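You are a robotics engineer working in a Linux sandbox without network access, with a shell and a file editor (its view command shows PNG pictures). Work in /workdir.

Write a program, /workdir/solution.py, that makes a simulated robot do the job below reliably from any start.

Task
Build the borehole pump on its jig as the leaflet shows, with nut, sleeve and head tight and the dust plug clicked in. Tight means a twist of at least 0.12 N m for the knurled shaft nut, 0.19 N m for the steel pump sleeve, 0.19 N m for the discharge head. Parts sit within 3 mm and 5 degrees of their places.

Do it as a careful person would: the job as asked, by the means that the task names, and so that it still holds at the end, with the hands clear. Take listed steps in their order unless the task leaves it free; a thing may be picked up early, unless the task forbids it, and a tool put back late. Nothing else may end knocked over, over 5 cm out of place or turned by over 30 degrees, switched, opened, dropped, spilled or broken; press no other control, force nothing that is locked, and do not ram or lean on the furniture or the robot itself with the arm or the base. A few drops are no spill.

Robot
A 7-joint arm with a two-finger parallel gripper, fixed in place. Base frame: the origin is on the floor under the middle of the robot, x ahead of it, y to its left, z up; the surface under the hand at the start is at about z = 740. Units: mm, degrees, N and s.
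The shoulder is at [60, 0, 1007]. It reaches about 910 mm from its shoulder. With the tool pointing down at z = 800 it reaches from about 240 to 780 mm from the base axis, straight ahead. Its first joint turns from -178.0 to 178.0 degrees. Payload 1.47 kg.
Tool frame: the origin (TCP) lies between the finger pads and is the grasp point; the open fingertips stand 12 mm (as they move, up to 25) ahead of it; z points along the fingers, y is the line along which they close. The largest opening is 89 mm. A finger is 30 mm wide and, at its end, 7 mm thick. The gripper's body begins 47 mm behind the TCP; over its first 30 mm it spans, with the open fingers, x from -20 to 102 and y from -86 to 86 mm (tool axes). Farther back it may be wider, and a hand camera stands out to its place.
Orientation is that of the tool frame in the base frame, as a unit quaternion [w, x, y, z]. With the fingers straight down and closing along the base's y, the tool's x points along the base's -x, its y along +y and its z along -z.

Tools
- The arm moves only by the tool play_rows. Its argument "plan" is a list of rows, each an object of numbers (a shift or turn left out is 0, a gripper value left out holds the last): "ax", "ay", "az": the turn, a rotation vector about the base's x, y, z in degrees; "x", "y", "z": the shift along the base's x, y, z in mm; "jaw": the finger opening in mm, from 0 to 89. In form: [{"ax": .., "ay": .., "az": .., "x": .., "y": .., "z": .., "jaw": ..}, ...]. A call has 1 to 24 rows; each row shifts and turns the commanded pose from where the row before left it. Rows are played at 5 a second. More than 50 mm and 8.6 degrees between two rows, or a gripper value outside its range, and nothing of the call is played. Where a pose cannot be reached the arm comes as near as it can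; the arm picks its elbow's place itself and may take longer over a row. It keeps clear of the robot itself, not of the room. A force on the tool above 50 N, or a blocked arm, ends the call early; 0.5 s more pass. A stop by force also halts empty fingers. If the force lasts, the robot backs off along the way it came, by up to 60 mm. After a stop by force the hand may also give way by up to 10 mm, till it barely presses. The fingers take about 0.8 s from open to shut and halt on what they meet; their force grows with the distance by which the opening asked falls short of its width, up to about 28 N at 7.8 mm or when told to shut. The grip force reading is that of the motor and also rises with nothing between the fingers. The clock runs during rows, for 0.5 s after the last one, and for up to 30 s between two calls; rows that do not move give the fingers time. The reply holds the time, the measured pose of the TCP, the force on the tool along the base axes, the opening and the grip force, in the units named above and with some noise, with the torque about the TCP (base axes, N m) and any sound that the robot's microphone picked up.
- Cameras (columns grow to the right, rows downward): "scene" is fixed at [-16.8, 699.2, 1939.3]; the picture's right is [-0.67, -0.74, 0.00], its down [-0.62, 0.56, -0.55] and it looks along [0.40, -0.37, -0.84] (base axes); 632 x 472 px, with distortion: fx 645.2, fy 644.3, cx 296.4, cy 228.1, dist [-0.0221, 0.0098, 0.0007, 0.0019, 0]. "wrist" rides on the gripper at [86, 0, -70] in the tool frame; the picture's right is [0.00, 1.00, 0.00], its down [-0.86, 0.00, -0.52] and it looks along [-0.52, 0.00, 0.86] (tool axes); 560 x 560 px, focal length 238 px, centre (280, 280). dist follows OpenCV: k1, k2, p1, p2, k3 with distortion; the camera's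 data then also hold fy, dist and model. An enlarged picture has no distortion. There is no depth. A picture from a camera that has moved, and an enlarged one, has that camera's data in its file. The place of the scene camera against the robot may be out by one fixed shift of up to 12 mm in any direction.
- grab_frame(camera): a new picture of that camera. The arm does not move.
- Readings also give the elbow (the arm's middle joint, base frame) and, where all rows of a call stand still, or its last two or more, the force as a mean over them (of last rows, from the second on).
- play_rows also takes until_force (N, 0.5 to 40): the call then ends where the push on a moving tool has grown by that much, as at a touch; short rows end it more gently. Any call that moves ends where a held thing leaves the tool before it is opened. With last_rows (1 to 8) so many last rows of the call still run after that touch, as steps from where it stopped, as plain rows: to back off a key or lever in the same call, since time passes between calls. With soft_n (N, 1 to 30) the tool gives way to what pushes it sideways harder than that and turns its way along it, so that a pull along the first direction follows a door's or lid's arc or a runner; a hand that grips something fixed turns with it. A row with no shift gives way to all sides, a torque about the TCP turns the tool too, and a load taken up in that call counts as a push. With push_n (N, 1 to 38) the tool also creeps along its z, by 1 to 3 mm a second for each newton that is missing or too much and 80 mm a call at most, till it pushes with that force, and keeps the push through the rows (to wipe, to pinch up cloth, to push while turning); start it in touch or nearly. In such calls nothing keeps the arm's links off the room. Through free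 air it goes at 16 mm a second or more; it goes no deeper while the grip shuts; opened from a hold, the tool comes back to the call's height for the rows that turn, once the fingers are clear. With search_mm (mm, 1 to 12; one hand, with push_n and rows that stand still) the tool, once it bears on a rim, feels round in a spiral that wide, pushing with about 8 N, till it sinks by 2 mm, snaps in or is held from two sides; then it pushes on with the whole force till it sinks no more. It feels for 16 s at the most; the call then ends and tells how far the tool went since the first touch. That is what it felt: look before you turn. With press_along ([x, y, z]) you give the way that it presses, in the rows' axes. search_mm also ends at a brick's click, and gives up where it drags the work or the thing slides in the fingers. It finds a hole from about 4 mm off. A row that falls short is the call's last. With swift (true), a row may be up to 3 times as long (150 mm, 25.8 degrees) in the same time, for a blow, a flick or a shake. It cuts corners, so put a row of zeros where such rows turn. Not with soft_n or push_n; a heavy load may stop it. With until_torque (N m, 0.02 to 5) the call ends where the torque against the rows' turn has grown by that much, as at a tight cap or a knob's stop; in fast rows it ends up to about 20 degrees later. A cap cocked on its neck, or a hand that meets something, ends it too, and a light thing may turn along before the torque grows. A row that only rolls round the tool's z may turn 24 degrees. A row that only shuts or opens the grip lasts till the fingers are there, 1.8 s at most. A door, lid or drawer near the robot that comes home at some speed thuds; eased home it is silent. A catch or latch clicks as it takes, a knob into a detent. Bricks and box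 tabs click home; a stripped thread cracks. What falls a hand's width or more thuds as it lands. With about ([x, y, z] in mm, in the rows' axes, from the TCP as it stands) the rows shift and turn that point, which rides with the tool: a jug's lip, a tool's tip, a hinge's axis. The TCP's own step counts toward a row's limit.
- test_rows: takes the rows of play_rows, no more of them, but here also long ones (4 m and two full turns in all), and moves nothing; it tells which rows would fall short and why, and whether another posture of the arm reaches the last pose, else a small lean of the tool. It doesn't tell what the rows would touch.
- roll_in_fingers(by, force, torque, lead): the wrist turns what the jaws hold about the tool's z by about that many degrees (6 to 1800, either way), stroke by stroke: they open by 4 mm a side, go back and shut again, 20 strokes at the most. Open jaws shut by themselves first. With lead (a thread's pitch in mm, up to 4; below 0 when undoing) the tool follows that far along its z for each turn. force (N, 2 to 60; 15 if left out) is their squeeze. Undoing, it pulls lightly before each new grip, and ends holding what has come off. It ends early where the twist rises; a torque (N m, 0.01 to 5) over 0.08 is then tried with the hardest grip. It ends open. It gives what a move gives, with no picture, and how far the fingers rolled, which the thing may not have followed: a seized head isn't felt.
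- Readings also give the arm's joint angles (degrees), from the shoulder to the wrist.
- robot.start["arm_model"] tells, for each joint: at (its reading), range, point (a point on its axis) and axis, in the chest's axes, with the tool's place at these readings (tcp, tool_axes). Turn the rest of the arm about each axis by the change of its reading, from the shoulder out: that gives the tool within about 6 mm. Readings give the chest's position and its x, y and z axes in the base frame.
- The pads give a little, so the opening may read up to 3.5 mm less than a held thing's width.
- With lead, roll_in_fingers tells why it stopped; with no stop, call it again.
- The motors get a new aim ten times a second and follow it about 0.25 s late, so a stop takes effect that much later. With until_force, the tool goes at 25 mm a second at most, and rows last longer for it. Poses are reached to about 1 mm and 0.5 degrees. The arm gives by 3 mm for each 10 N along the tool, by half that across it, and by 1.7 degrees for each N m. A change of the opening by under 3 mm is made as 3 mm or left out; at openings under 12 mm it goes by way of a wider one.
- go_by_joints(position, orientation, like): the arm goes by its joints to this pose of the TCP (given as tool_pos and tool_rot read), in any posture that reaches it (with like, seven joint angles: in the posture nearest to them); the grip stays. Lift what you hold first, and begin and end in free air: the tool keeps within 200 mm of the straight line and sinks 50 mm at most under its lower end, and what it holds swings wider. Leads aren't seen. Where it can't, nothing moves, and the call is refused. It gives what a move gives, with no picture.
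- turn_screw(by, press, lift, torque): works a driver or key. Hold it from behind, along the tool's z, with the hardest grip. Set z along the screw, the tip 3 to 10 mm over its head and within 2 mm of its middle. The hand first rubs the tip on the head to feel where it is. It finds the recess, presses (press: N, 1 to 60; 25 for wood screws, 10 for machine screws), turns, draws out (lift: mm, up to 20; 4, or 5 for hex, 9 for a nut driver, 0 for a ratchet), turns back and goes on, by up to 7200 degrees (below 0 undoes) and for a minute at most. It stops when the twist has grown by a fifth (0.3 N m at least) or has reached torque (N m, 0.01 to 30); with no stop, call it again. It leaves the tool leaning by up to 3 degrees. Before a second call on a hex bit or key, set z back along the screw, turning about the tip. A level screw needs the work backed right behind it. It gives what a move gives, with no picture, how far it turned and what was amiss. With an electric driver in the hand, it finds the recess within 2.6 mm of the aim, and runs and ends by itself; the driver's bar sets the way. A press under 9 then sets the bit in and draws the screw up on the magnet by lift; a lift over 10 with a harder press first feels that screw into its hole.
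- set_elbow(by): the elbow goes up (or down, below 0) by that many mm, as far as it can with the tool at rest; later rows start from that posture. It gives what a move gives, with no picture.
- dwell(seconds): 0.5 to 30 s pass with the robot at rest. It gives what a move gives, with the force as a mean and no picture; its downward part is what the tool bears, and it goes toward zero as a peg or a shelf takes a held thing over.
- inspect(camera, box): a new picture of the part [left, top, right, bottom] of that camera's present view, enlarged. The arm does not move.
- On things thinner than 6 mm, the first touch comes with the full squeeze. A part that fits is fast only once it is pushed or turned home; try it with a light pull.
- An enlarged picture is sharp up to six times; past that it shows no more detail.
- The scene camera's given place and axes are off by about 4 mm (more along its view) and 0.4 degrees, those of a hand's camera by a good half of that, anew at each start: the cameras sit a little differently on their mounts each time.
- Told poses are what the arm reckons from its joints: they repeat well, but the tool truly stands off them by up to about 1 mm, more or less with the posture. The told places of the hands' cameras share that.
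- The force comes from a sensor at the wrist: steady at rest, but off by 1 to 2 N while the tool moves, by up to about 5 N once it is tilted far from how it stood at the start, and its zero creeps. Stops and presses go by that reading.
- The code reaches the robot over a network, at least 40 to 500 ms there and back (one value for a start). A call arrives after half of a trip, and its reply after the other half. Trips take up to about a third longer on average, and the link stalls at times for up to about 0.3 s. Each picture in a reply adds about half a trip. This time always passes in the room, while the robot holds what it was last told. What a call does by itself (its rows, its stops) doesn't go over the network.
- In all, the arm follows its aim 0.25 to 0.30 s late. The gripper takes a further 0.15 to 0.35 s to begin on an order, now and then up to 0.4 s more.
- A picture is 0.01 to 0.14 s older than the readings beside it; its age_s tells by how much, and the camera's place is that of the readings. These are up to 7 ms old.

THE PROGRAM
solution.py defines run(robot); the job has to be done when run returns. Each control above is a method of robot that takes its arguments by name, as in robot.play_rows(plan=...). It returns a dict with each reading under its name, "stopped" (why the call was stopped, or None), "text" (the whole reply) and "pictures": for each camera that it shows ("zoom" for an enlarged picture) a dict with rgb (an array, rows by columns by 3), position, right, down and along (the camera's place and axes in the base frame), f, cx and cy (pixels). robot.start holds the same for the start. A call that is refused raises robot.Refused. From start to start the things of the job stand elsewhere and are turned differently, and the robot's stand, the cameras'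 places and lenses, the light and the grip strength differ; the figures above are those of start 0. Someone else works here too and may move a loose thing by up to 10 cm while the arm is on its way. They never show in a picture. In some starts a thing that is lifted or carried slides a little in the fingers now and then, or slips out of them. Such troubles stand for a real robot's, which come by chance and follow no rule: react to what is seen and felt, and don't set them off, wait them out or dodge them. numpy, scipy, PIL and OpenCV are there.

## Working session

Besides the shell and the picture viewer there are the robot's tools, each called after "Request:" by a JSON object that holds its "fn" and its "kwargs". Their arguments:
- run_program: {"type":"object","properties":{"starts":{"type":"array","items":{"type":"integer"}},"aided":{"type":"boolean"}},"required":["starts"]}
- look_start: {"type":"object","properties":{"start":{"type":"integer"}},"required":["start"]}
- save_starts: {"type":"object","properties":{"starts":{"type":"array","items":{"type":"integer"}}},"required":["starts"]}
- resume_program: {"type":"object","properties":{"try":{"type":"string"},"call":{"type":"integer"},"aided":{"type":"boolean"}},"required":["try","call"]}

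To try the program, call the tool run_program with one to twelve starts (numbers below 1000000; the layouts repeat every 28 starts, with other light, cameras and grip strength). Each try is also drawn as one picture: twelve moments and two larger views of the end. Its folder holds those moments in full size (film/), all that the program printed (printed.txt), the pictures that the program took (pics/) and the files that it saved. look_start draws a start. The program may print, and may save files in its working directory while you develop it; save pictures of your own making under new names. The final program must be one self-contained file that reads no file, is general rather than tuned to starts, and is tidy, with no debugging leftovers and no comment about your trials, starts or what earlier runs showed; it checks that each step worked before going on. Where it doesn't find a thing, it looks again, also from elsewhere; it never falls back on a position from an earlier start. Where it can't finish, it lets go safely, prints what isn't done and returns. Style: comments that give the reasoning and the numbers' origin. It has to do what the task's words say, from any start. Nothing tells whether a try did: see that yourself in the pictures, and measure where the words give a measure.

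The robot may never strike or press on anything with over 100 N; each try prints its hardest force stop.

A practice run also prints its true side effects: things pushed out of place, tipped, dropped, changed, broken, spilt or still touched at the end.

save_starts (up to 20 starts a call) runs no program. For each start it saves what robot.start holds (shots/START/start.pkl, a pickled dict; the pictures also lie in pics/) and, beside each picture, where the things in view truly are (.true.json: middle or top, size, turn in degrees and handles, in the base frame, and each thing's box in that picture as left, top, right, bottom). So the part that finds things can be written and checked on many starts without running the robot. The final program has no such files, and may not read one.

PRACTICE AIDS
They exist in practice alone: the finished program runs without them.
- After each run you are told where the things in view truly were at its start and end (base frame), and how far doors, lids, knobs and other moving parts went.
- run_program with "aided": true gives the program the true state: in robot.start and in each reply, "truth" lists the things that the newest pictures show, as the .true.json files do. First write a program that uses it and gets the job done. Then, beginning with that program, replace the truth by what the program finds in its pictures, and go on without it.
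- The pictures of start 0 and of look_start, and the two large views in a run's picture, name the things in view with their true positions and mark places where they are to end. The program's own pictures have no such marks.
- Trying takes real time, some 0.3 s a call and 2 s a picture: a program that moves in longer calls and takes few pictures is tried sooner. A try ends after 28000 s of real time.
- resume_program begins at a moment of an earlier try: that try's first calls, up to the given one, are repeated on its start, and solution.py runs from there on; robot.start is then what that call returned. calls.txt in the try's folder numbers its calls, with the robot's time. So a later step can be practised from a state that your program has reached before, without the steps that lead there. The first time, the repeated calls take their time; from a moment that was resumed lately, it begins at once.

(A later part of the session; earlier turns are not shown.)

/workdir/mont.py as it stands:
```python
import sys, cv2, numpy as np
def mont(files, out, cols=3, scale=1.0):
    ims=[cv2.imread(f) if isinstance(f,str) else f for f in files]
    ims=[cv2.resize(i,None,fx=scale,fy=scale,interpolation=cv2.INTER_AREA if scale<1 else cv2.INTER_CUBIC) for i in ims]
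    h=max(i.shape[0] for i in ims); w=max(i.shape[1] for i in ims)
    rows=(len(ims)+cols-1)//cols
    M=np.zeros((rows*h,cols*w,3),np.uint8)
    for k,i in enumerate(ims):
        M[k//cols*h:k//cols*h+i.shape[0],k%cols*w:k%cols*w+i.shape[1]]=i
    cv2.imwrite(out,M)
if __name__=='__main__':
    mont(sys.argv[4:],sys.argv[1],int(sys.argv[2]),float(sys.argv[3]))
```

```bash
cd /workdir/runs && sed -n '/CK 6 /,/CK 7 /p' 029_start2/log.txt | cut -c1-110; sed -n '/CK 16 /,/TROUBLE/p' 029_start29/log.txt | grep -E "pick|lower|TROU" | cut -c1-110;  sed -n '/CK 16 /,/TROUBLE/p' 029_start31/log.txt | grep -E "pick|lower|TROU" | cut -c1-110; sed -n '222,238p;326,334p' 029_start2/calls.txt | paste - - - -; cd 029_start2; n=$(ls d0*.jpg | tail -1); python3 ../../mont.py /tmp/a.png 3 .7 $n $(ls pics/*zoom.png | awk -F'[/_]' '$2>236' | head -1) $(ls pics/*zoom.png | awk -F'[/_]' '$2>333' | head -1)
```

```text
CK 6 call 220 t 343.2
  pick diffuser [602.75 213.93 740.  ] 53
  #25 diffuser sight 0.52 [-0.   -0.27  0.  ]
  #26 diffuser sight 0.47 [-0.09 -0.22  0.  ]
  !! 373.2 thud the held thing left the tool; the commanded pose is now the measured one [593.  -30.6 997.3] 1
TROUBLE 236 the diffuser slipped out of the fingers
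  pick diffuser [764.63 134.49 740.  ] 53
  #27 diffuser sight 0.54 [-0.08 -0.33  0.  ]
  #28 diffuser sight 0.54 [0.12 0.07 0.  ]
  #29 diffuser held 0.62 0.62 [-0.21 -0.03  1.  ] [-0.7  0.1  0. ]
  lower [0.51 0.25 3.42] [0.1 0.1 0.9]
  #30 diffuser held 0.63 0.63 [ 0.01 -0.41 -2.54] [-0.24  0.03  0.  ]
  lower [-0.33 -0.64  0.71] [ 0.4 -0.3  1.6]
  #31 diffuser placed 0.63 [-0.33 -0.77  0.28] 0.66
CK 7 call 268 t 424.4
  pick sleeve [ 679.17 -248.09  770.  ] (10, 60)
  lower [0.07 0.57 0.78] [ 2.6 -0.4 -2.1]
  pick sleeve [ 603.1  -230.53  740.  ] 0
  lower [-0.23 -0.03 -0.19] [ 0.  -0.2 -3.2]
  pick sleeve [ 603.1  -230.53  740.  ] 0
  lower [-0.42  0.56  0.06] [-0.2 -0.3 -2.9]
  pick sleeve [ 603.1  -230.53  740.  ] 0
  lower [-0.47 -0.11  0.14] [ 0.1 -0.2 -2.8]
TROUBLE 560 the sleeve is out of reach
  pick sleeve [ 674.65 -182.78  770.  ] (20, 70)
  lower [-0.23  0.05  0.4 ] [ 0.3  0.9 -2.5]
  pick sleeve [434.77 374.77 740.  ] 0
  lower [ 0.05 -0.21  0.44] [-0.2  0.2 -2.6]
  pick sleeve [434.77 374.77 740.  ] 0
  lower [-0.48 -0.23  0.57] [-0.2  0.4 -2.8]
  pick sleeve [434.77 374.77 740.  ] 0
  lower [-0.07 -0.19  0.33] [ 0.   0.6 -2.9]
TROUBLE 570 the sleeve is out of reach
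222 349.4 s go_by_joints	223 349.5 s inspect	224 353.5 s go_by_joints	225 354.7 s play_rows
226 356.2 s play_rows	227 356.4 s inspect	228 357.5 s play_rows	229 360.4 s play_rows
230 360.6 s inspect	231 362.9 s play_rows	232 364.5 s play_rows	233 366.5 s play_rows
234 370.0 s go_by_joints	235 373.2 s go_by_joints	236 374.9 s dwell	237 376.0 s play_rows
238 379.2 s go_by_joints	326 515.6 s inspect	327 516.7 s play_rows	328 519.9 s play_rows
329 520.0 s inspect	330 522.3 s play_rows	331 523.9 s play_rows	332 525.9 s play_rows
333 527.6 s dwell	334 528.8 s play_rows		
```

View /tmp/a.png

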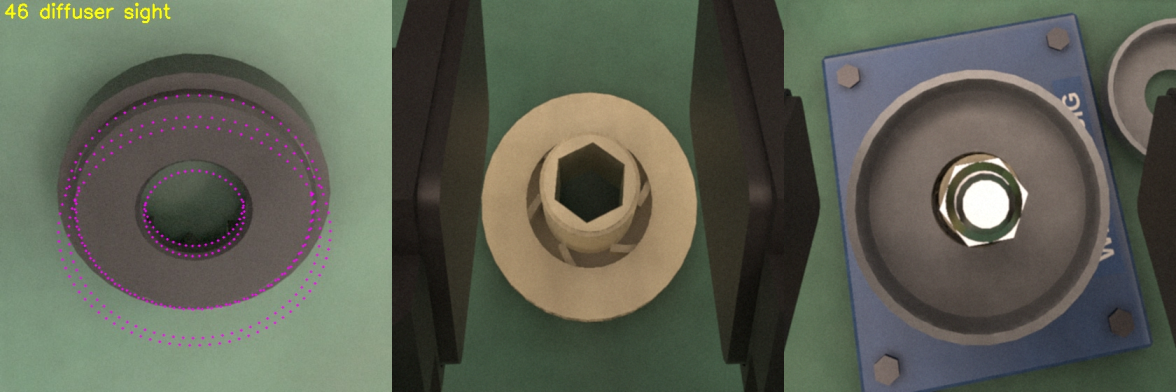

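```bash
cd /workdir/dev; wc -l *.py; cat mk.sh rs.sh; cat m1_base.py
```

```text
    42 cal1.py
    36 cal2.py
    24 cam.py
    37 dbg.py
    18 e1.py
    28 e2.py
    30 e3.py
    10 e4.py
    20 e5.py
    24 e6.py
   128 m1_base.py
   273 m2_vision.py
   160 m3_hand.py
   215 m4_find.py
   143 m5_plan.py
    42 m6_cal.py
    58 m6b_grip.py
   148 m7_job.py
   340 m8_pick.py
    39 meas.py
    24 p1.py
    21 p2.py
     7 p3.py
    16 p4.py
    19 p5.py
    15 p6.py
    19 prof.py
    13 t1.py
    45 t2.py
    12 t3.py
     8 t4.py
    22 t5.py
    25 t6.py
    23 t7.py
    32 t8.py
    22 t9.py
    10 td.py
    13 tv.py
    64 xlib.py
  2225 total
#!/bin/bash
cd /workdir/dev; cat m1_base.py m2_vision.py m3_hand.py m4_find.py m5_plan.py m6_cal.py m6b_grip.py m7_job.py m8_pick.py "$@" > ../solution.py
#!/bin/bash
# summary of the logs of run number $1
for d in /workdir/runs/$(printf %03d $1)_*; do echo "== $d $(grep CK $d/log.txt | tail -1)"; grep -E "TROUBLE|!!" $d/log.txt | grep -vE "torque asked|snap" | cut -c1-${2:-170}; grep Counter $d/log.txt | grep unknown; done
import math
from dataclasses import dataclass, field
from functools import lru_cache

import cv2
import numpy as np
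from scipy.optimize import least_squares
from scipy.spatial.transform import Rotation

TABLE = 740.0
UP = np.array([0.0, 0.0, 1.0])


# --------------------------------------------------------------------------------------
# Small geometry
# --------------------------------------------------------------------------------------

def vec(*values):
    return np.array(values, float)


def unit(v):
    return v / np.linalg.norm(v, axis=-1, keepdims=True)


def turn(rotvec):
    """Rotation matrix of a rotation vector in degrees."""
    return Rotation.from_rotvec(np.asarray(rotvec, float), degrees=True).as_matrix()


def rotvec(matrix):
    return Rotation.from_matrix(matrix).as_rotvec(degrees=True)


def turn_onto(a, b):
    """The shortest rotation that takes the direction a to the direction b."""
    cross = np.cross(a, b)
    size = np.linalg.norm(cross)
    return turn(cross / max(size, 1e-12) * math.degrees(math.atan2(size, np.dot(a, b))))


def wrap(angle, period=360.0):
    return (angle + period / 2) % period - period / 2


def level(heading):
    """Horizontal unit vector of a compass angle about the base's z."""
    return vec(math.cos(math.radians(heading)), math.sin(math.radians(heading)), 0)


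def heading_of(v):
    return math.degrees(math.atan2(v[1], v[0]))


def lean_of(axis):
    """Angle of an axis against the vertical."""
    return math.degrees(math.atan2(math.hypot(axis[0], axis[1]), axis[2]))


def hand_axes(heading, tilt):
    """Tool axes with the camera's side facing `heading` and the fingers swung from straight
    down towards that heading by `tilt`. The jaws always close horizontally."""
    return turn([0, 0, heading]) @ turn([0, -tilt, 0]) @ np.diag([1.0, -1.0, -1.0])


@dataclass
class Pose:
    """A frame: origin p and axes R (as columns) in its parent frame."""
    p: np.ndarray
    R: np.ndarray = field(default_factory=lambda: np.eye(3))

    def __mul__(self, other):
        return Pose(self.p + self.R @ other.p, self.R @ other.R)

    def inverse(self):
        return Pose(-self.R.T @ self.p, self.R.T)

    def apply(self, points):
        return np.asarray(points) @ self.R.T + self.p

    def shifted(self, by):
        return Pose(self.p + by, self.R)

    @property
    def axis(self):
        return self.R[:, 2]


# --------------------------------------------------------------------------------------
# The parts. Outlines are (radius, height) round the axis, measured in close-up pictures.
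# --------------------------------------------------------------------------------------

SPIGOT = [(23.7, 0), (24.7, 1), (24.7, 4), (27, 4)]     # nests in the rim below
OUTLINE = {
    "screen": [(28, 0), (30, 0), (30, 18), (28, 18)],
    "bowl": [(10.5, 0), *SPIGOT, (27, 19), (25, 19), (25, 5), (10.5, 5)],
    "impeller": [(0, 0), (22, 0), (22, 7.5), (13, 7.5), (13, 2), (9.4, 2), (9.4, 24.2),
                 (8.7, 25), (0, 25)],
    "diffuser": [(10.5, 0), *SPIGOT, (27, 14), (25, 14), (25, 4), (10.5, 4)],
    "nut": [(4.25, 0), (10.9, 0), (10.9, 12), (4.25, 12)],
    "seat": [(13, 0), *SPIGOT, (27, 20.5), (25.7, 22.2), (16.1, 22.2), (16.1, 29), (10, 29),
             (8.9, 28), (8.9, 22), (13, 22)],
    "poppet": [(0, 0), (7.3, 0), (8.4, 1.2), (8.4, 7.7), (14, 7.7), (14, 11), (6, 11),
               (6, 23), (5, 24), (0, 24)],
    "sleeve": [(28, 0), (30, 0), (30, 134), (28, 134)],
    "head": [(21, 0), (26.3, 0), (27.5, 1), (27.5, 3.5), (30, 3.5), (30, 18.5),
             (27.3, 22.3), (21.5, 22.3), (21.5, 38.4), (14.1, 38.4), (14.1, 22), (21, 22)],
    "plug": [(10, 0), (12.5, 0), (13.8, 1.5), (13.8, 6.7), (17, 6.7), (17, 15.3), (16, 16.3),
             (0, 16.3), (0, 6), (10, 6)],
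    # The jig's brass body with its shaft, from the table up.
    "jig": [(0, 8), (30.1, 8), (30.1, 12), (22, 12), (22, 31), (27, 31), (27, 42), (25, 42),
            (25, 38.5), (6, 38.5), (6, 141.4), (4, 144), (4, 155.6), (3.1, 157), (0, 157)],
}
# Corners of an outline that are not round on the real part, and so give no circle to fit.
NOT_ROUND = {"head": [(21.5, 22.3), (21.5, 38.4)], "impeller": [(13, 2), (9.4, 2)],
             "jig": [(22, 12), (22, 31), (6, 38.5)]}
# Polygon edges: (corners, corner radius, height).
POLYGONS = {"impeller": [(6, 7.25, 25)], "jig": [(6, 6.93, 38.5)]}
RADIUS = {kind: max(r for r, _ in outline) for kind, outline in OUTLINE.items()}
HEIGHT = {kind: max(z for _, z in outline) for kind, outline in OUTLINE.items()}


def finger_tip(opening):
    """How far the fingertips stand ahead of the TCP. They swing on 55 mm links, which gives
    the stated 12 mm when open and 25 mm at most."""
    return math.sqrt(55 ** 2 - (opening / 2 - 9) ** 2) - 30.0
```

```bash
cd /workdir/dev; cat m2_vision.py m3_hand.py
```

```text
# --------------------------------------------------------------------------------------
# Pictures
# --------------------------------------------------------------------------------------

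CAMERA_TILT = 31.2      # the wrist camera looks across the tool's z by this angle
CAMERA = Pose(vec(86, 0, -70), turn([0, -CAMERA_TILT, 0]) @ turn([0, 0, 90]))
WRIST_F, WRIST_SIZE, MAX_ZOOM = 238.4, 560, 6


def mount_pose(error):
    """The camera's true frame in its told one, from three shifts and three turns."""
    return Pose(np.asarray(error[:3], float), turn(error[3:6]))


class View:
    """A wrist picture with the camera's corrected pose and the hand's pose and opening."""

    def __init__(self, picture, mount, opening):
        u, _, vt = np.linalg.svd(np.column_stack([picture[k] for k in ("right", "down", "along")]))
        self.told = Pose(np.array(picture["position"], float), u @ vt)
        self.camera = self.told * mount
        self.tool = self.told * CAMERA.inverse()
        self.opening = opening
        self.f = picture["f"]
        self.centre = vec(picture["cx"], picture["cy"]) - 0.5
        self.rgb = picture["rgb"]
        # The square root evens out the edge contrast of dark and bright parts.
        self.soft = cv2.GaussianBlur(np.sqrt(self.rgb.astype(np.float32) / 255), (0, 0), 1.0)

    def project(self, points):
        local = (np.asarray(points) - self.camera.p) @ self.camera.R
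        return self.centre + self.f * local[..., :2] / np.maximum(local[..., 2:], 1e-3)

    def on_plane(self, pixels, height):
        """Where the rays of these pixels meet a level plane."""
        rays = np.c_[(np.reshape(pixels, (-1, 2)) - self.centre) / self.f,
                     np.ones(np.size(pixels) // 2)] @ self.camera.R.T
        return self.camera.p + rays * (height - self.camera.p[2]) / np.minimum(rays[:, 2:], -0.05)

    def sample(self, image, pixels):
        grid = np.asarray(pixels, np.float32)
        return cv2.remap(image, grid[..., 0], grid[..., 1], cv2.INTER_LINEAR,
                         borderMode=cv2.BORDER_REPLICATE)

    def shows(self, points, margin=2.0):
        """Which points lie in the picture and are not hidden by the hand."""
        pixels = self.project(points)
        seen = np.all((pixels > margin) & (pixels < self.rgb.shape[0] - 1 - margin), axis=-1)
        to_tool = self.tool.inverse()
        eye = to_tool.apply(self.camera.p)
        rays = to_tool.apply(points) - eye
        rays = np.where(np.abs(rays) < 1e-9, 1e-9, rays)
        for low, high in hand_boxes(self.opening)[:7]:
            a, b = (low - eye) / rays, (high - eye) / rays
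            enter, leave = np.minimum(a, b).max(-1), np.maximum(a, b).min(-1)
            seen &= ~((enter < leave) & (enter < 1) & (leave > 0))
        return seen


def hand_boxes(opening):
    """The hand as boxes (low corner, high corner) in the tool frame, from its side view.
    The first seven can come into the wrist camera's view."""
    tip, half = finger_tip(opening), opening / 2
    boxes = []
    for inner, outer, width, back, front in ((0, 7, 16, 42, 0),         # finger plate
                                             (7, 14, 8, 42, 7),         # its mount
                                             (0, 42, 16, 100, 42)):     # links
        boxes.append(((-width, half + inner, tip - back), (width, half + outer, tip - front)))
        boxes.append(((-width, -half - outer, tip - back), (width, -half - inner, tip - front)))
    boxes += [((-22, -45, -75), (31, 45, -47)),         # palm
              ((-37, -45, -150), (37, 45, -75)),        # body
              ((-56, -18, -118), (-33, 18, -82)),       # cable connector
              ((37, -6, -120), (80, 6, -88)),           # camera stalk
              ((73, -16, -98), (106, 16, -66))]         # camera
    return [(vec(*low), vec(*high)) for low, high in boxes]


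# --------------------------------------------------------------------------------------
# Fitting a part's edges to a picture
# --------------------------------------------------------------------------------------

def polygon_edges(corners, per_side):
    """Sample points and tangents along the middle of each side of a closed polygon."""
    sides = np.roll(corners, -1, axis=0) - corners
    along = np.linspace(0.2, 0.8, per_side)
    points = corners[:, None] + sides[:, None] * along[:, None]
    return points.reshape(-1, 3), np.repeat(unit(sides), per_side, axis=0)


def ring(radius, height, count):
    angle = np.arange(count) * 2 * np.pi / count
    return np.column_stack([radius * np.cos(angle), radius * np.sin(angle), np.full(count, height)])


@lru_cache(maxsize=None)
def edge_model(kind):
    """Points and tangents on all edges of a part, in its own frame, some 2 mm apart."""
    pieces = []
    for radius, height in OUTLINE[kind]:
        if radius > 0 and (radius, height) not in NOT_ROUND.get(kind, ()):
            points = ring(radius, height, int(24 + 2 * radius))
            pieces.append((points, unit(np.cross(UP, points))))
    for corners, radius, height in POLYGONS.get(kind, ()):
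        pieces.append(polygon_edges(ring(radius, height, corners), 8))
    if kind == "jig":
        for x, y in BOLTS:
            pieces.append(polygon_edges(ring(BOLT_RADIUS, BOLT_TOP, 6) + (x, y, 0), 4))
    return tuple(np.concatenate(column) for column in zip(*pieces))


BOLTS = [(x, y) for x in (-40.2, 40.2) for y in (-50.2, 50.2)]
BOLT_RADIUS, BOLT_TOP = 4.6, 10
CELL = 0.1      # mm, raster of the cross-sections


@lru_cache(maxsize=None)
def cross_section(kind):
    """The outline as a raster, shrunk a little so that its own edges count as outside."""
    mask = np.zeros((int(HEIGHT[kind] / CELL) + 5, int(RADIUS[kind] / CELL) + 5), np.uint8)
    cv2.fillPoly(mask, [np.round(np.array(OUTLINE[kind]) / CELL).astype(np.int32) + (0, 1)], 1)
    return cv2.erode(mask, np.ones((5, 5), np.uint8)) > 0


def hidden_by(kind, pose, points, eye):
    """Which points a part at this pose hides from the eye."""
    local, local_eye = pose.inverse().apply(points), pose.inverse().apply(eye)
    steps = np.r_[np.arange(0.5, 6, 0.5), np.arange(6, 170, 1.5)]
    path = local[:, None] + unit(local_eye - local)[:, None] * steps[:, None]
    mask = cross_section(kind)
    row = np.clip(np.round(path[..., 2] / CELL) + 1, 0, mask.shape[0] - 1).astype(int)
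    column = np.clip(np.hypot(path[..., 0], path[..., 1]) / CELL, 0, mask.shape[1] - 1).astype(int)
    return mask[row, column].any(axis=1)


def visible_edges(view, kind, pose, others=()):
    """The edges of a part that the view shows, in the part's frame; `others` may hide some."""
    points, tangents = edge_model(kind)
    if kind == "sleeve":
        # A plain tube has few edges, so the two lines that bound it are added.
        eye = pose.inverse().apply(view.camera.p)
        spread = math.degrees(math.acos(min(1.0, RADIUS[kind] / math.hypot(eye[0], eye[1]))))
        for side in (-spread, spread):
            line = level(heading_of(eye) + side) * RADIUS[kind] \
                + np.outer(np.linspace(4, HEIGHT[kind] - 4, 50), UP)
            points, tangents = np.r_[points, line], np.r_[tangents, np.tile(UP, (50, 1))]
    world = pose.apply(points)
    seen = view.shows(world)
    for other_kind, other_pose in ((kind, pose), *others):
        seen[seen] = ~hidden_by(other_kind, other_pose, world[seen], view.camera.p)
    return points[seen], tangents[seen]


def edge_normals(view, points, tangents):
    pixels = view.project(points)
    along = unit(view.project(points + 0.01 * tangents) - pixels + 1e-12)
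    return pixels, np.column_stack([along[:, 1], -along[:, 0]])


def edge_strength(view, pixels, normals, reach):
    """Edge strength (0 to 1) at each half pixel along the normals, out to `reach` pixels."""
    offsets = np.arange(-2 * int(reach) - 2, 2 * int(reach) + 3) / 2
    grid = pixels[:, None] + normals[:, None] * offsets[:, None]
    sideways = 1.5 * normals[:, None, ::-1] * (1, -1)       # averaging along the edge cuts grain
    colour = sum(view.sample(view.soft, grid + k * sideways) for k in (-1, 0, 1)) / 3
    step = np.linalg.norm(colour[:, 4:] - colour[:, :-4], axis=2)
    # 0.04 is a faint but real edge, some four times the grain.
    return offsets[2:-2], step / (step + 0.04)


def nudged(pose, change, pivot):
    """The pose shifted by change[:3] and turned by change[3:] about a point on its own axis."""
    centre = pose.p + pose.axis * pivot
    rotation = turn(change[3:6])
    return Pose(centre + change[:3] + rotation @ (pose.p - centre), rotation @ pose.R)


def edge_motion(view, pose, points, normals, freedoms, pivot):
    """Pixels by which each edge point moves along its normal for a unit of each freedom."""
    start = view.project(pose.apply(points))
    return np.column_stack([
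        np.sum((view.project(nudged(pose, 0.01 * freedom, pivot).apply(points)) - start) * normals, 1)
        for freedom in freedoms]) / 0.01


def nearest_edges(offsets, strength, expected, window):
    """Mean-shift step: where the edge near each expected offset lies, and how clear it is."""
    clear = np.maximum(strength - 0.25, 0) ** 3
    weight = clear * np.exp(-0.5 * ((offsets - expected[:, None]) / window) ** 2) + 1e-9
    found = (weight * offsets).sum(1) / weight.sum(1)
    return found, np.minimum(weight.max(1) / 0.03, 1.0)


def edge_score(view, pose, points, tangents):
    """Mean edge strength on the model's edges, less that a few pixels beside them."""
    pixels, normals = edge_normals(view, pose.apply(points), tangents @ pose.R.T)
    offsets, strength = edge_strength(view, pixels, normals, 6)
    return float(strength[:, np.abs(offsets) <= 0.5].max(1).mean()
                 - 0.5 * strength[:, np.abs(offsets) >= 4].mean())


def slide_to_edges(view, pose, points, tangents, span):
    """Exhaustive search, `span` mm each way across the line of sight, for the best overlay."""
    sight = unit(pose.p - view.camera.p)
    across = np.linalg.svd(sight[None])[2][1:] if abs(pose.axis @ sight) < 0.3 else pose.R[:, :2].T
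    freedoms = np.c_[across, np.zeros((2, 3))]
    pixels, normals = edge_normals(view, pose.apply(points), tangents @ pose.R.T)
    motion = edge_motion(view, pose, points, normals, freedoms, 0)
    scale = np.abs(motion).max()
    offsets, strength = edge_strength(view, pixels, normals, 1.5 * span * scale + 2)
    axis = np.linspace(-span, span, min(61, 2 * int(span * scale / 1.5) + 3))
    grid = np.stack(np.meshgrid(axis, axis), -1).reshape(-1, 2)
    index = np.clip(np.round((grid @ motion.T - offsets[0]) * 2).astype(int), 0, len(offsets) - 1)
    score = strength[np.arange(len(points)), index].mean(1)
    return pose.shifted(grid[score.argmax()] @ across), score.max()


def refine(view, pose, points, tangents, freedoms, pivot):
    """Weighted least squares onto the nearest edges, with a shrinking window.

    Each row of `freedoms` is a shift and turn in the base frame, scaled to the size that is
    plausible, so that a freedom which the picture does not pin down stays near zero."""
    total = np.zeros(len(freedoms))
    for window in (2.5, 1.8, 1.3):
        pixels, normals = edge_normals(view, pose.apply(points), tangents @ pose.R.T)
        motion = edge_motion(view, pose, points, normals, freedoms, pivot)
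        offsets, strength = edge_strength(view, pixels, normals, 10)
        step = np.zeros(len(freedoms))
        for _ in range(12):
            found, weight = nearest_edges(offsets, strength, motion @ step, window)
            weighted = motion.T * weight / 10      # neighbouring samples err alike
            step = np.linalg.solve(weighted @ motion + np.eye(len(step)), weighted @ found - total)
        total += step
        pose = nudged(pose, step @ freedoms, pivot)
    return pose


def best_spin(view, kind, pose):
    """The pose turned about its own axis so that the part's polygon lies on its edges."""
    corners, radius, height = POLYGONS[kind][0]
    points, tangents = polygon_edges(ring(radius, height, corners), 8)
    trials = [Pose(pose.p, pose.R @ turn([0, 0, spin]))
              for spin in np.arange(-180 / corners, 180 / corners, 1.5)]
    return max(trials, key=lambda trial: edge_score(view, trial, points, tangents))


def freedoms_of(shifts=(), turns=()):
    return np.array([np.r_[v, 0, 0, 0] for v in shifts] + [np.r_[0, 0, 0, v] for v in turns])


def fit_part(view, kind, guesses, freedoms, span, others=()):
    """Best pose of a part near any of the guesses, with its edge score."""
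    pivot = HEIGHT[kind] * 0.6
    trials = []
    for guess in guesses:
        points, tangents = visible_edges(view, kind, guess, others)
        if len(points) >= 30:
            trials.append(slide_to_edges(view, guess, points, tangents, span))
    results = [(guesses[0], 0.0)]
    for pose, _ in sorted(trials, key=lambda trial: -trial[1])[:3]:
        allowed = freedoms
        if kind in POLYGONS and kind != "jig":
            pose = best_spin(view, kind, pose)
            allowed = np.r_[freedoms, freedoms_of(turns=[5 * pose.axis])]
        points, tangents = visible_edges(view, kind, pose, others)
        if len(points) >= 30:
            pose = refine(view, pose, points, tangents, allowed, pivot)
            results.append((pose, edge_score(view, pose, points, tangents)))
    return max(results, key=lambda result: result[1])


ON_TABLE = freedoms_of(shifts=[vec(3, 0, 0), vec(0, 3, 0)])


# --------------------------------------------------------------------------------------
# The arm and the hand
# --------------------------------------------------------------------------------------

SHOULDER = vec(60, 0, 1007)
STRAIGHT_DOWN = np.diag([1.0, -1.0, -1.0])
# A posture far from the end stops and the singular ones, and how far each joint may leave it.
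EASY_POSTURE = vec(0, 10, 0, 95, 0, 70, 0)
EASY_SPREAD = vec(45, 60, 45, 50, 70, 50, 110)


def azimuth_of(point):
    return heading_of(point - SHOULDER)


class Arm:
    """The arm's links for a batch of joint angles, from the model that the robot gives."""

    def __init__(self, start):
        model = start["arm_model"]
        chest = Pose(vec(*start["chest position"]), np.array(start["chest axes"]).T)
        self.at, self.limits = np.array(model["at"]), np.array(model["range"])
        self.points = chest.apply(model["point"])
        self.axes = np.array(model["axis"]) @ chest.R.T
        self.tool = chest * Pose(vec(*model["tcp"]), np.array(model["tool_axes"]).T)

    def forward(self, joints):
        """Each joint's point and axis, the TCP and the tool's axes."""
        rotation, shift = np.tile(np.eye(3), (len(joints), 1, 1)), np.zeros((len(joints), 3))
        points, axes = [], []
        for i in range(7):
            points.append(rotation @ self.points[i] + shift)
            axes.append(rotation @ self.axes[i])
            rotation = rotation @ turn(np.outer(joints[:, i] - self.at[i], self.axes[i]))
            shift = points[-1] - rotation @ self.points[i]
        return (np.stack(points, 1), np.stack(axes, 1), rotation @ self.tool.p + shift,
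                rotation @ self.tool.R)

    def solve(self, poses):
        """Joint angles for each pose with the elbow up, and how awkward they are (inf if the
        pose is out of reach). Damped least squares that leans towards an easy posture."""
        positions, rotations = np.array([t.p for t in poses]), np.array([t.R for t in poses])
        easy = np.tile(EASY_POSTURE, (len(poses), 1))
        easy[:, 0] = [azimuth_of(t.p) for t in poses]
        joints = easy.copy()
        joints[:, 6] = [-orientation_terms(t)[2] for t in poses]
        spread = np.radians(EASY_SPREAD)
        for lean in np.r_[np.full(25, 0.3), np.zeros(6)]:
            points, axes, tcp, tool = self.forward(joints)
            # Lengths are divided by 300 mm, a link's length, to weigh like angles.
            miss = np.c_[(positions - tcp) / 300,
                         np.radians(rotvec(rotations @ tool.transpose(0, 2, 1)))]
            columns = np.concatenate([np.cross(axes, tcp[:, None] - points) / 300, axes], 2)
            jacobian = columns.transpose(0, 2, 1) * spread
            step = lean * (easy - joints) / EASY_SPREAD
            rest = miss[..., None] - jacobian @ step[..., None]
            step += (jacobian.transpose(0, 2, 1) @ np.linalg.solve(
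                jacobian @ jacobian.transpose(0, 2, 1) + 1e-3 * np.eye(6), rest))[..., 0]
            step /= np.maximum(1, 2 * np.abs(step).max(1, keepdims=True))
            joints = np.clip(joints + step * EASY_SPREAD, self.limits[:, 0] + 12, self.limits[:, 1] - 12)
        awkward = np.sum(((joints - easy) / EASY_SPREAD) ** 2, 1)
        return joints, np.where(np.abs(miss).max(1) < 0.003, awkward, np.inf)


def orientation_terms(pose):
    """A hand's orientation, seen from the shoulder, as a twist about the vertical and a swing
    off it. Blending these two never winds the wrist through its end stop."""
    local = turn([0, 0, -azimuth_of(pose.p)]) @ pose.R
    swing = turn_onto(-UP, local[:, 2])
    return np.r_[rotvec(swing)[:2], heading_of((swing.T @ local)[:, 0])]


def blend(a, b, share):
    """A pose between a and b, on an arc round the shoulder."""
    def terms(pose):
        return np.r_[np.linalg.norm((pose.p - SHOULDER)[:2]), azimuth_of(pose.p), pose.p[2],
                     orientation_terms(pose)]
    radius, azimuth, height, *swing, twist = terms(a) + share * (terms(b) - terms(a))
    position = vec(*SHOULDER[:2], height) + radius * level(azimuth)
    return Pose(position, turn([0, 0, azimuth]) @ turn([*swing, 0]) @ turn([0, 0, twist]) @ STRAIGHT_DOWN)


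def steps_between(a, b, stride):
    """Poses from a (left out) to b, at most `stride` mm and 8 degrees apart."""
    probes = [blend(a, b, share) for share in np.linspace(0, 1, 9)]
    longest = max(max(np.linalg.norm(q.p - p.p) / stride, np.linalg.norm(rotvec(q.R @ p.R.T)) / 8)
                  for p, q in zip(probes, probes[1:]))
    count = max(1, math.ceil(8 * longest - 1e-6))
    return [blend(a, b, (i + 1) / count) for i in range(count)]


class Hand:
    """Moves the tool by absolute poses and takes wrist pictures."""

    def __init__(self, robot):
        self.robot = robot
        self.mount = Pose(np.zeros(3))
        self.read(robot.start)
        self.aim = self.pose

    def read(self, reply):
        w, x, y, z = reply["tool_rot"]
        self.pose = Pose(vec(*reply["tool_pos"]), Rotation.from_quat([x, y, z, w]).as_matrix())
        self.joints = vec(*reply["joint angles"])
        self.opening = reply["gripper_width"]
        self.force = vec(*reply["ft_force"])
        self.reply = reply
        if reply.get('heard') or (reply.get('stopped') and 'as much as was asked' not in reply['stopped']): print('  !!', reply['t'], reply.get('heard'), reply.get('stopped'), self.pose.p, self.opening)  # DBG
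        return reply

    def play(self, poses, jaw=None, **options):
        """Play one row for each pose. Returns why the motion stopped early, or None."""
        for first in range(0, len(poses), 24):
            rows = []
            for pose in poses[first:first + 24]:
                values = np.r_[pose.p - self.aim.p, rotvec(pose.R @ self.aim.R.T)]
                values = np.round(values, 1)
                rows.append(dict(zip(("x", "y", "z", "ax", "ay", "az"), values.tolist())))
                self.aim = Pose(self.aim.p + values[:3], turn(values[3:]) @ self.aim.R)
            if jaw is not None:
                rows[0]["jaw"] = float(jaw)
            self.read(self.robot.play_rows(plan=rows, **options))
            if self.reply["stopped"]:
                self.aim = self.pose
                return self.reply["stopped"]
        return None

    def move(self, *targets, stride=40, **options):
        poses = [self.aim]
        for target in targets:
            poses += steps_between(poses[-1], target, stride)
        return self.play(poses[1:], **options)

    def swing(self, target, joints):
        """Go to a pose by the joints, which also settles the elbow."""
        x, y, z, w = Rotation.from_matrix(target.R).as_quat().tolist()
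        self.read(self.robot.go_by_joints(position=target.p.tolist(), orientation=[w, x, y, z],
                                          like=joints.tolist()))
        self.aim = self.pose if self.reply["stopped"] else target

    def set_jaws(self, opening):
        self.play([self.aim], jaw=min(max(opening, 0), 89))

    def pause(self):
        self.read(self.robot.dwell(seconds=1))

    def look(self, point=None, radius=None):
        """A wrist picture, enlarged to `radius` mm round a point if one is given."""
        if point is None:
            picture = self.robot.grab_frame(camera="wrist")["pictures"]["wrist"]
            return View(picture, self.mount, self.opening)
        x, y, depth = (self.pose * CAMERA * self.mount).inverse().apply(point)
        half = radius * WRIST_F * math.sqrt(x * x + y * y + depth * depth) / depth ** 2
        half = round(min(max(half, WRIST_SIZE / MAX_ZOOM / 2), WRIST_SIZE / 2))
        centre = np.clip(np.round(WRIST_SIZE / 2 + WRIST_F * vec(x, y) / depth), half, WRIST_SIZE - half)
        box = np.r_[centre - half, centre + half].astype(int).tolist()
        picture = self.robot.inspect(camera="wrist", box=box)["pictures"]["zoom"]
        return View(picture, self.mount, self.opening)
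```

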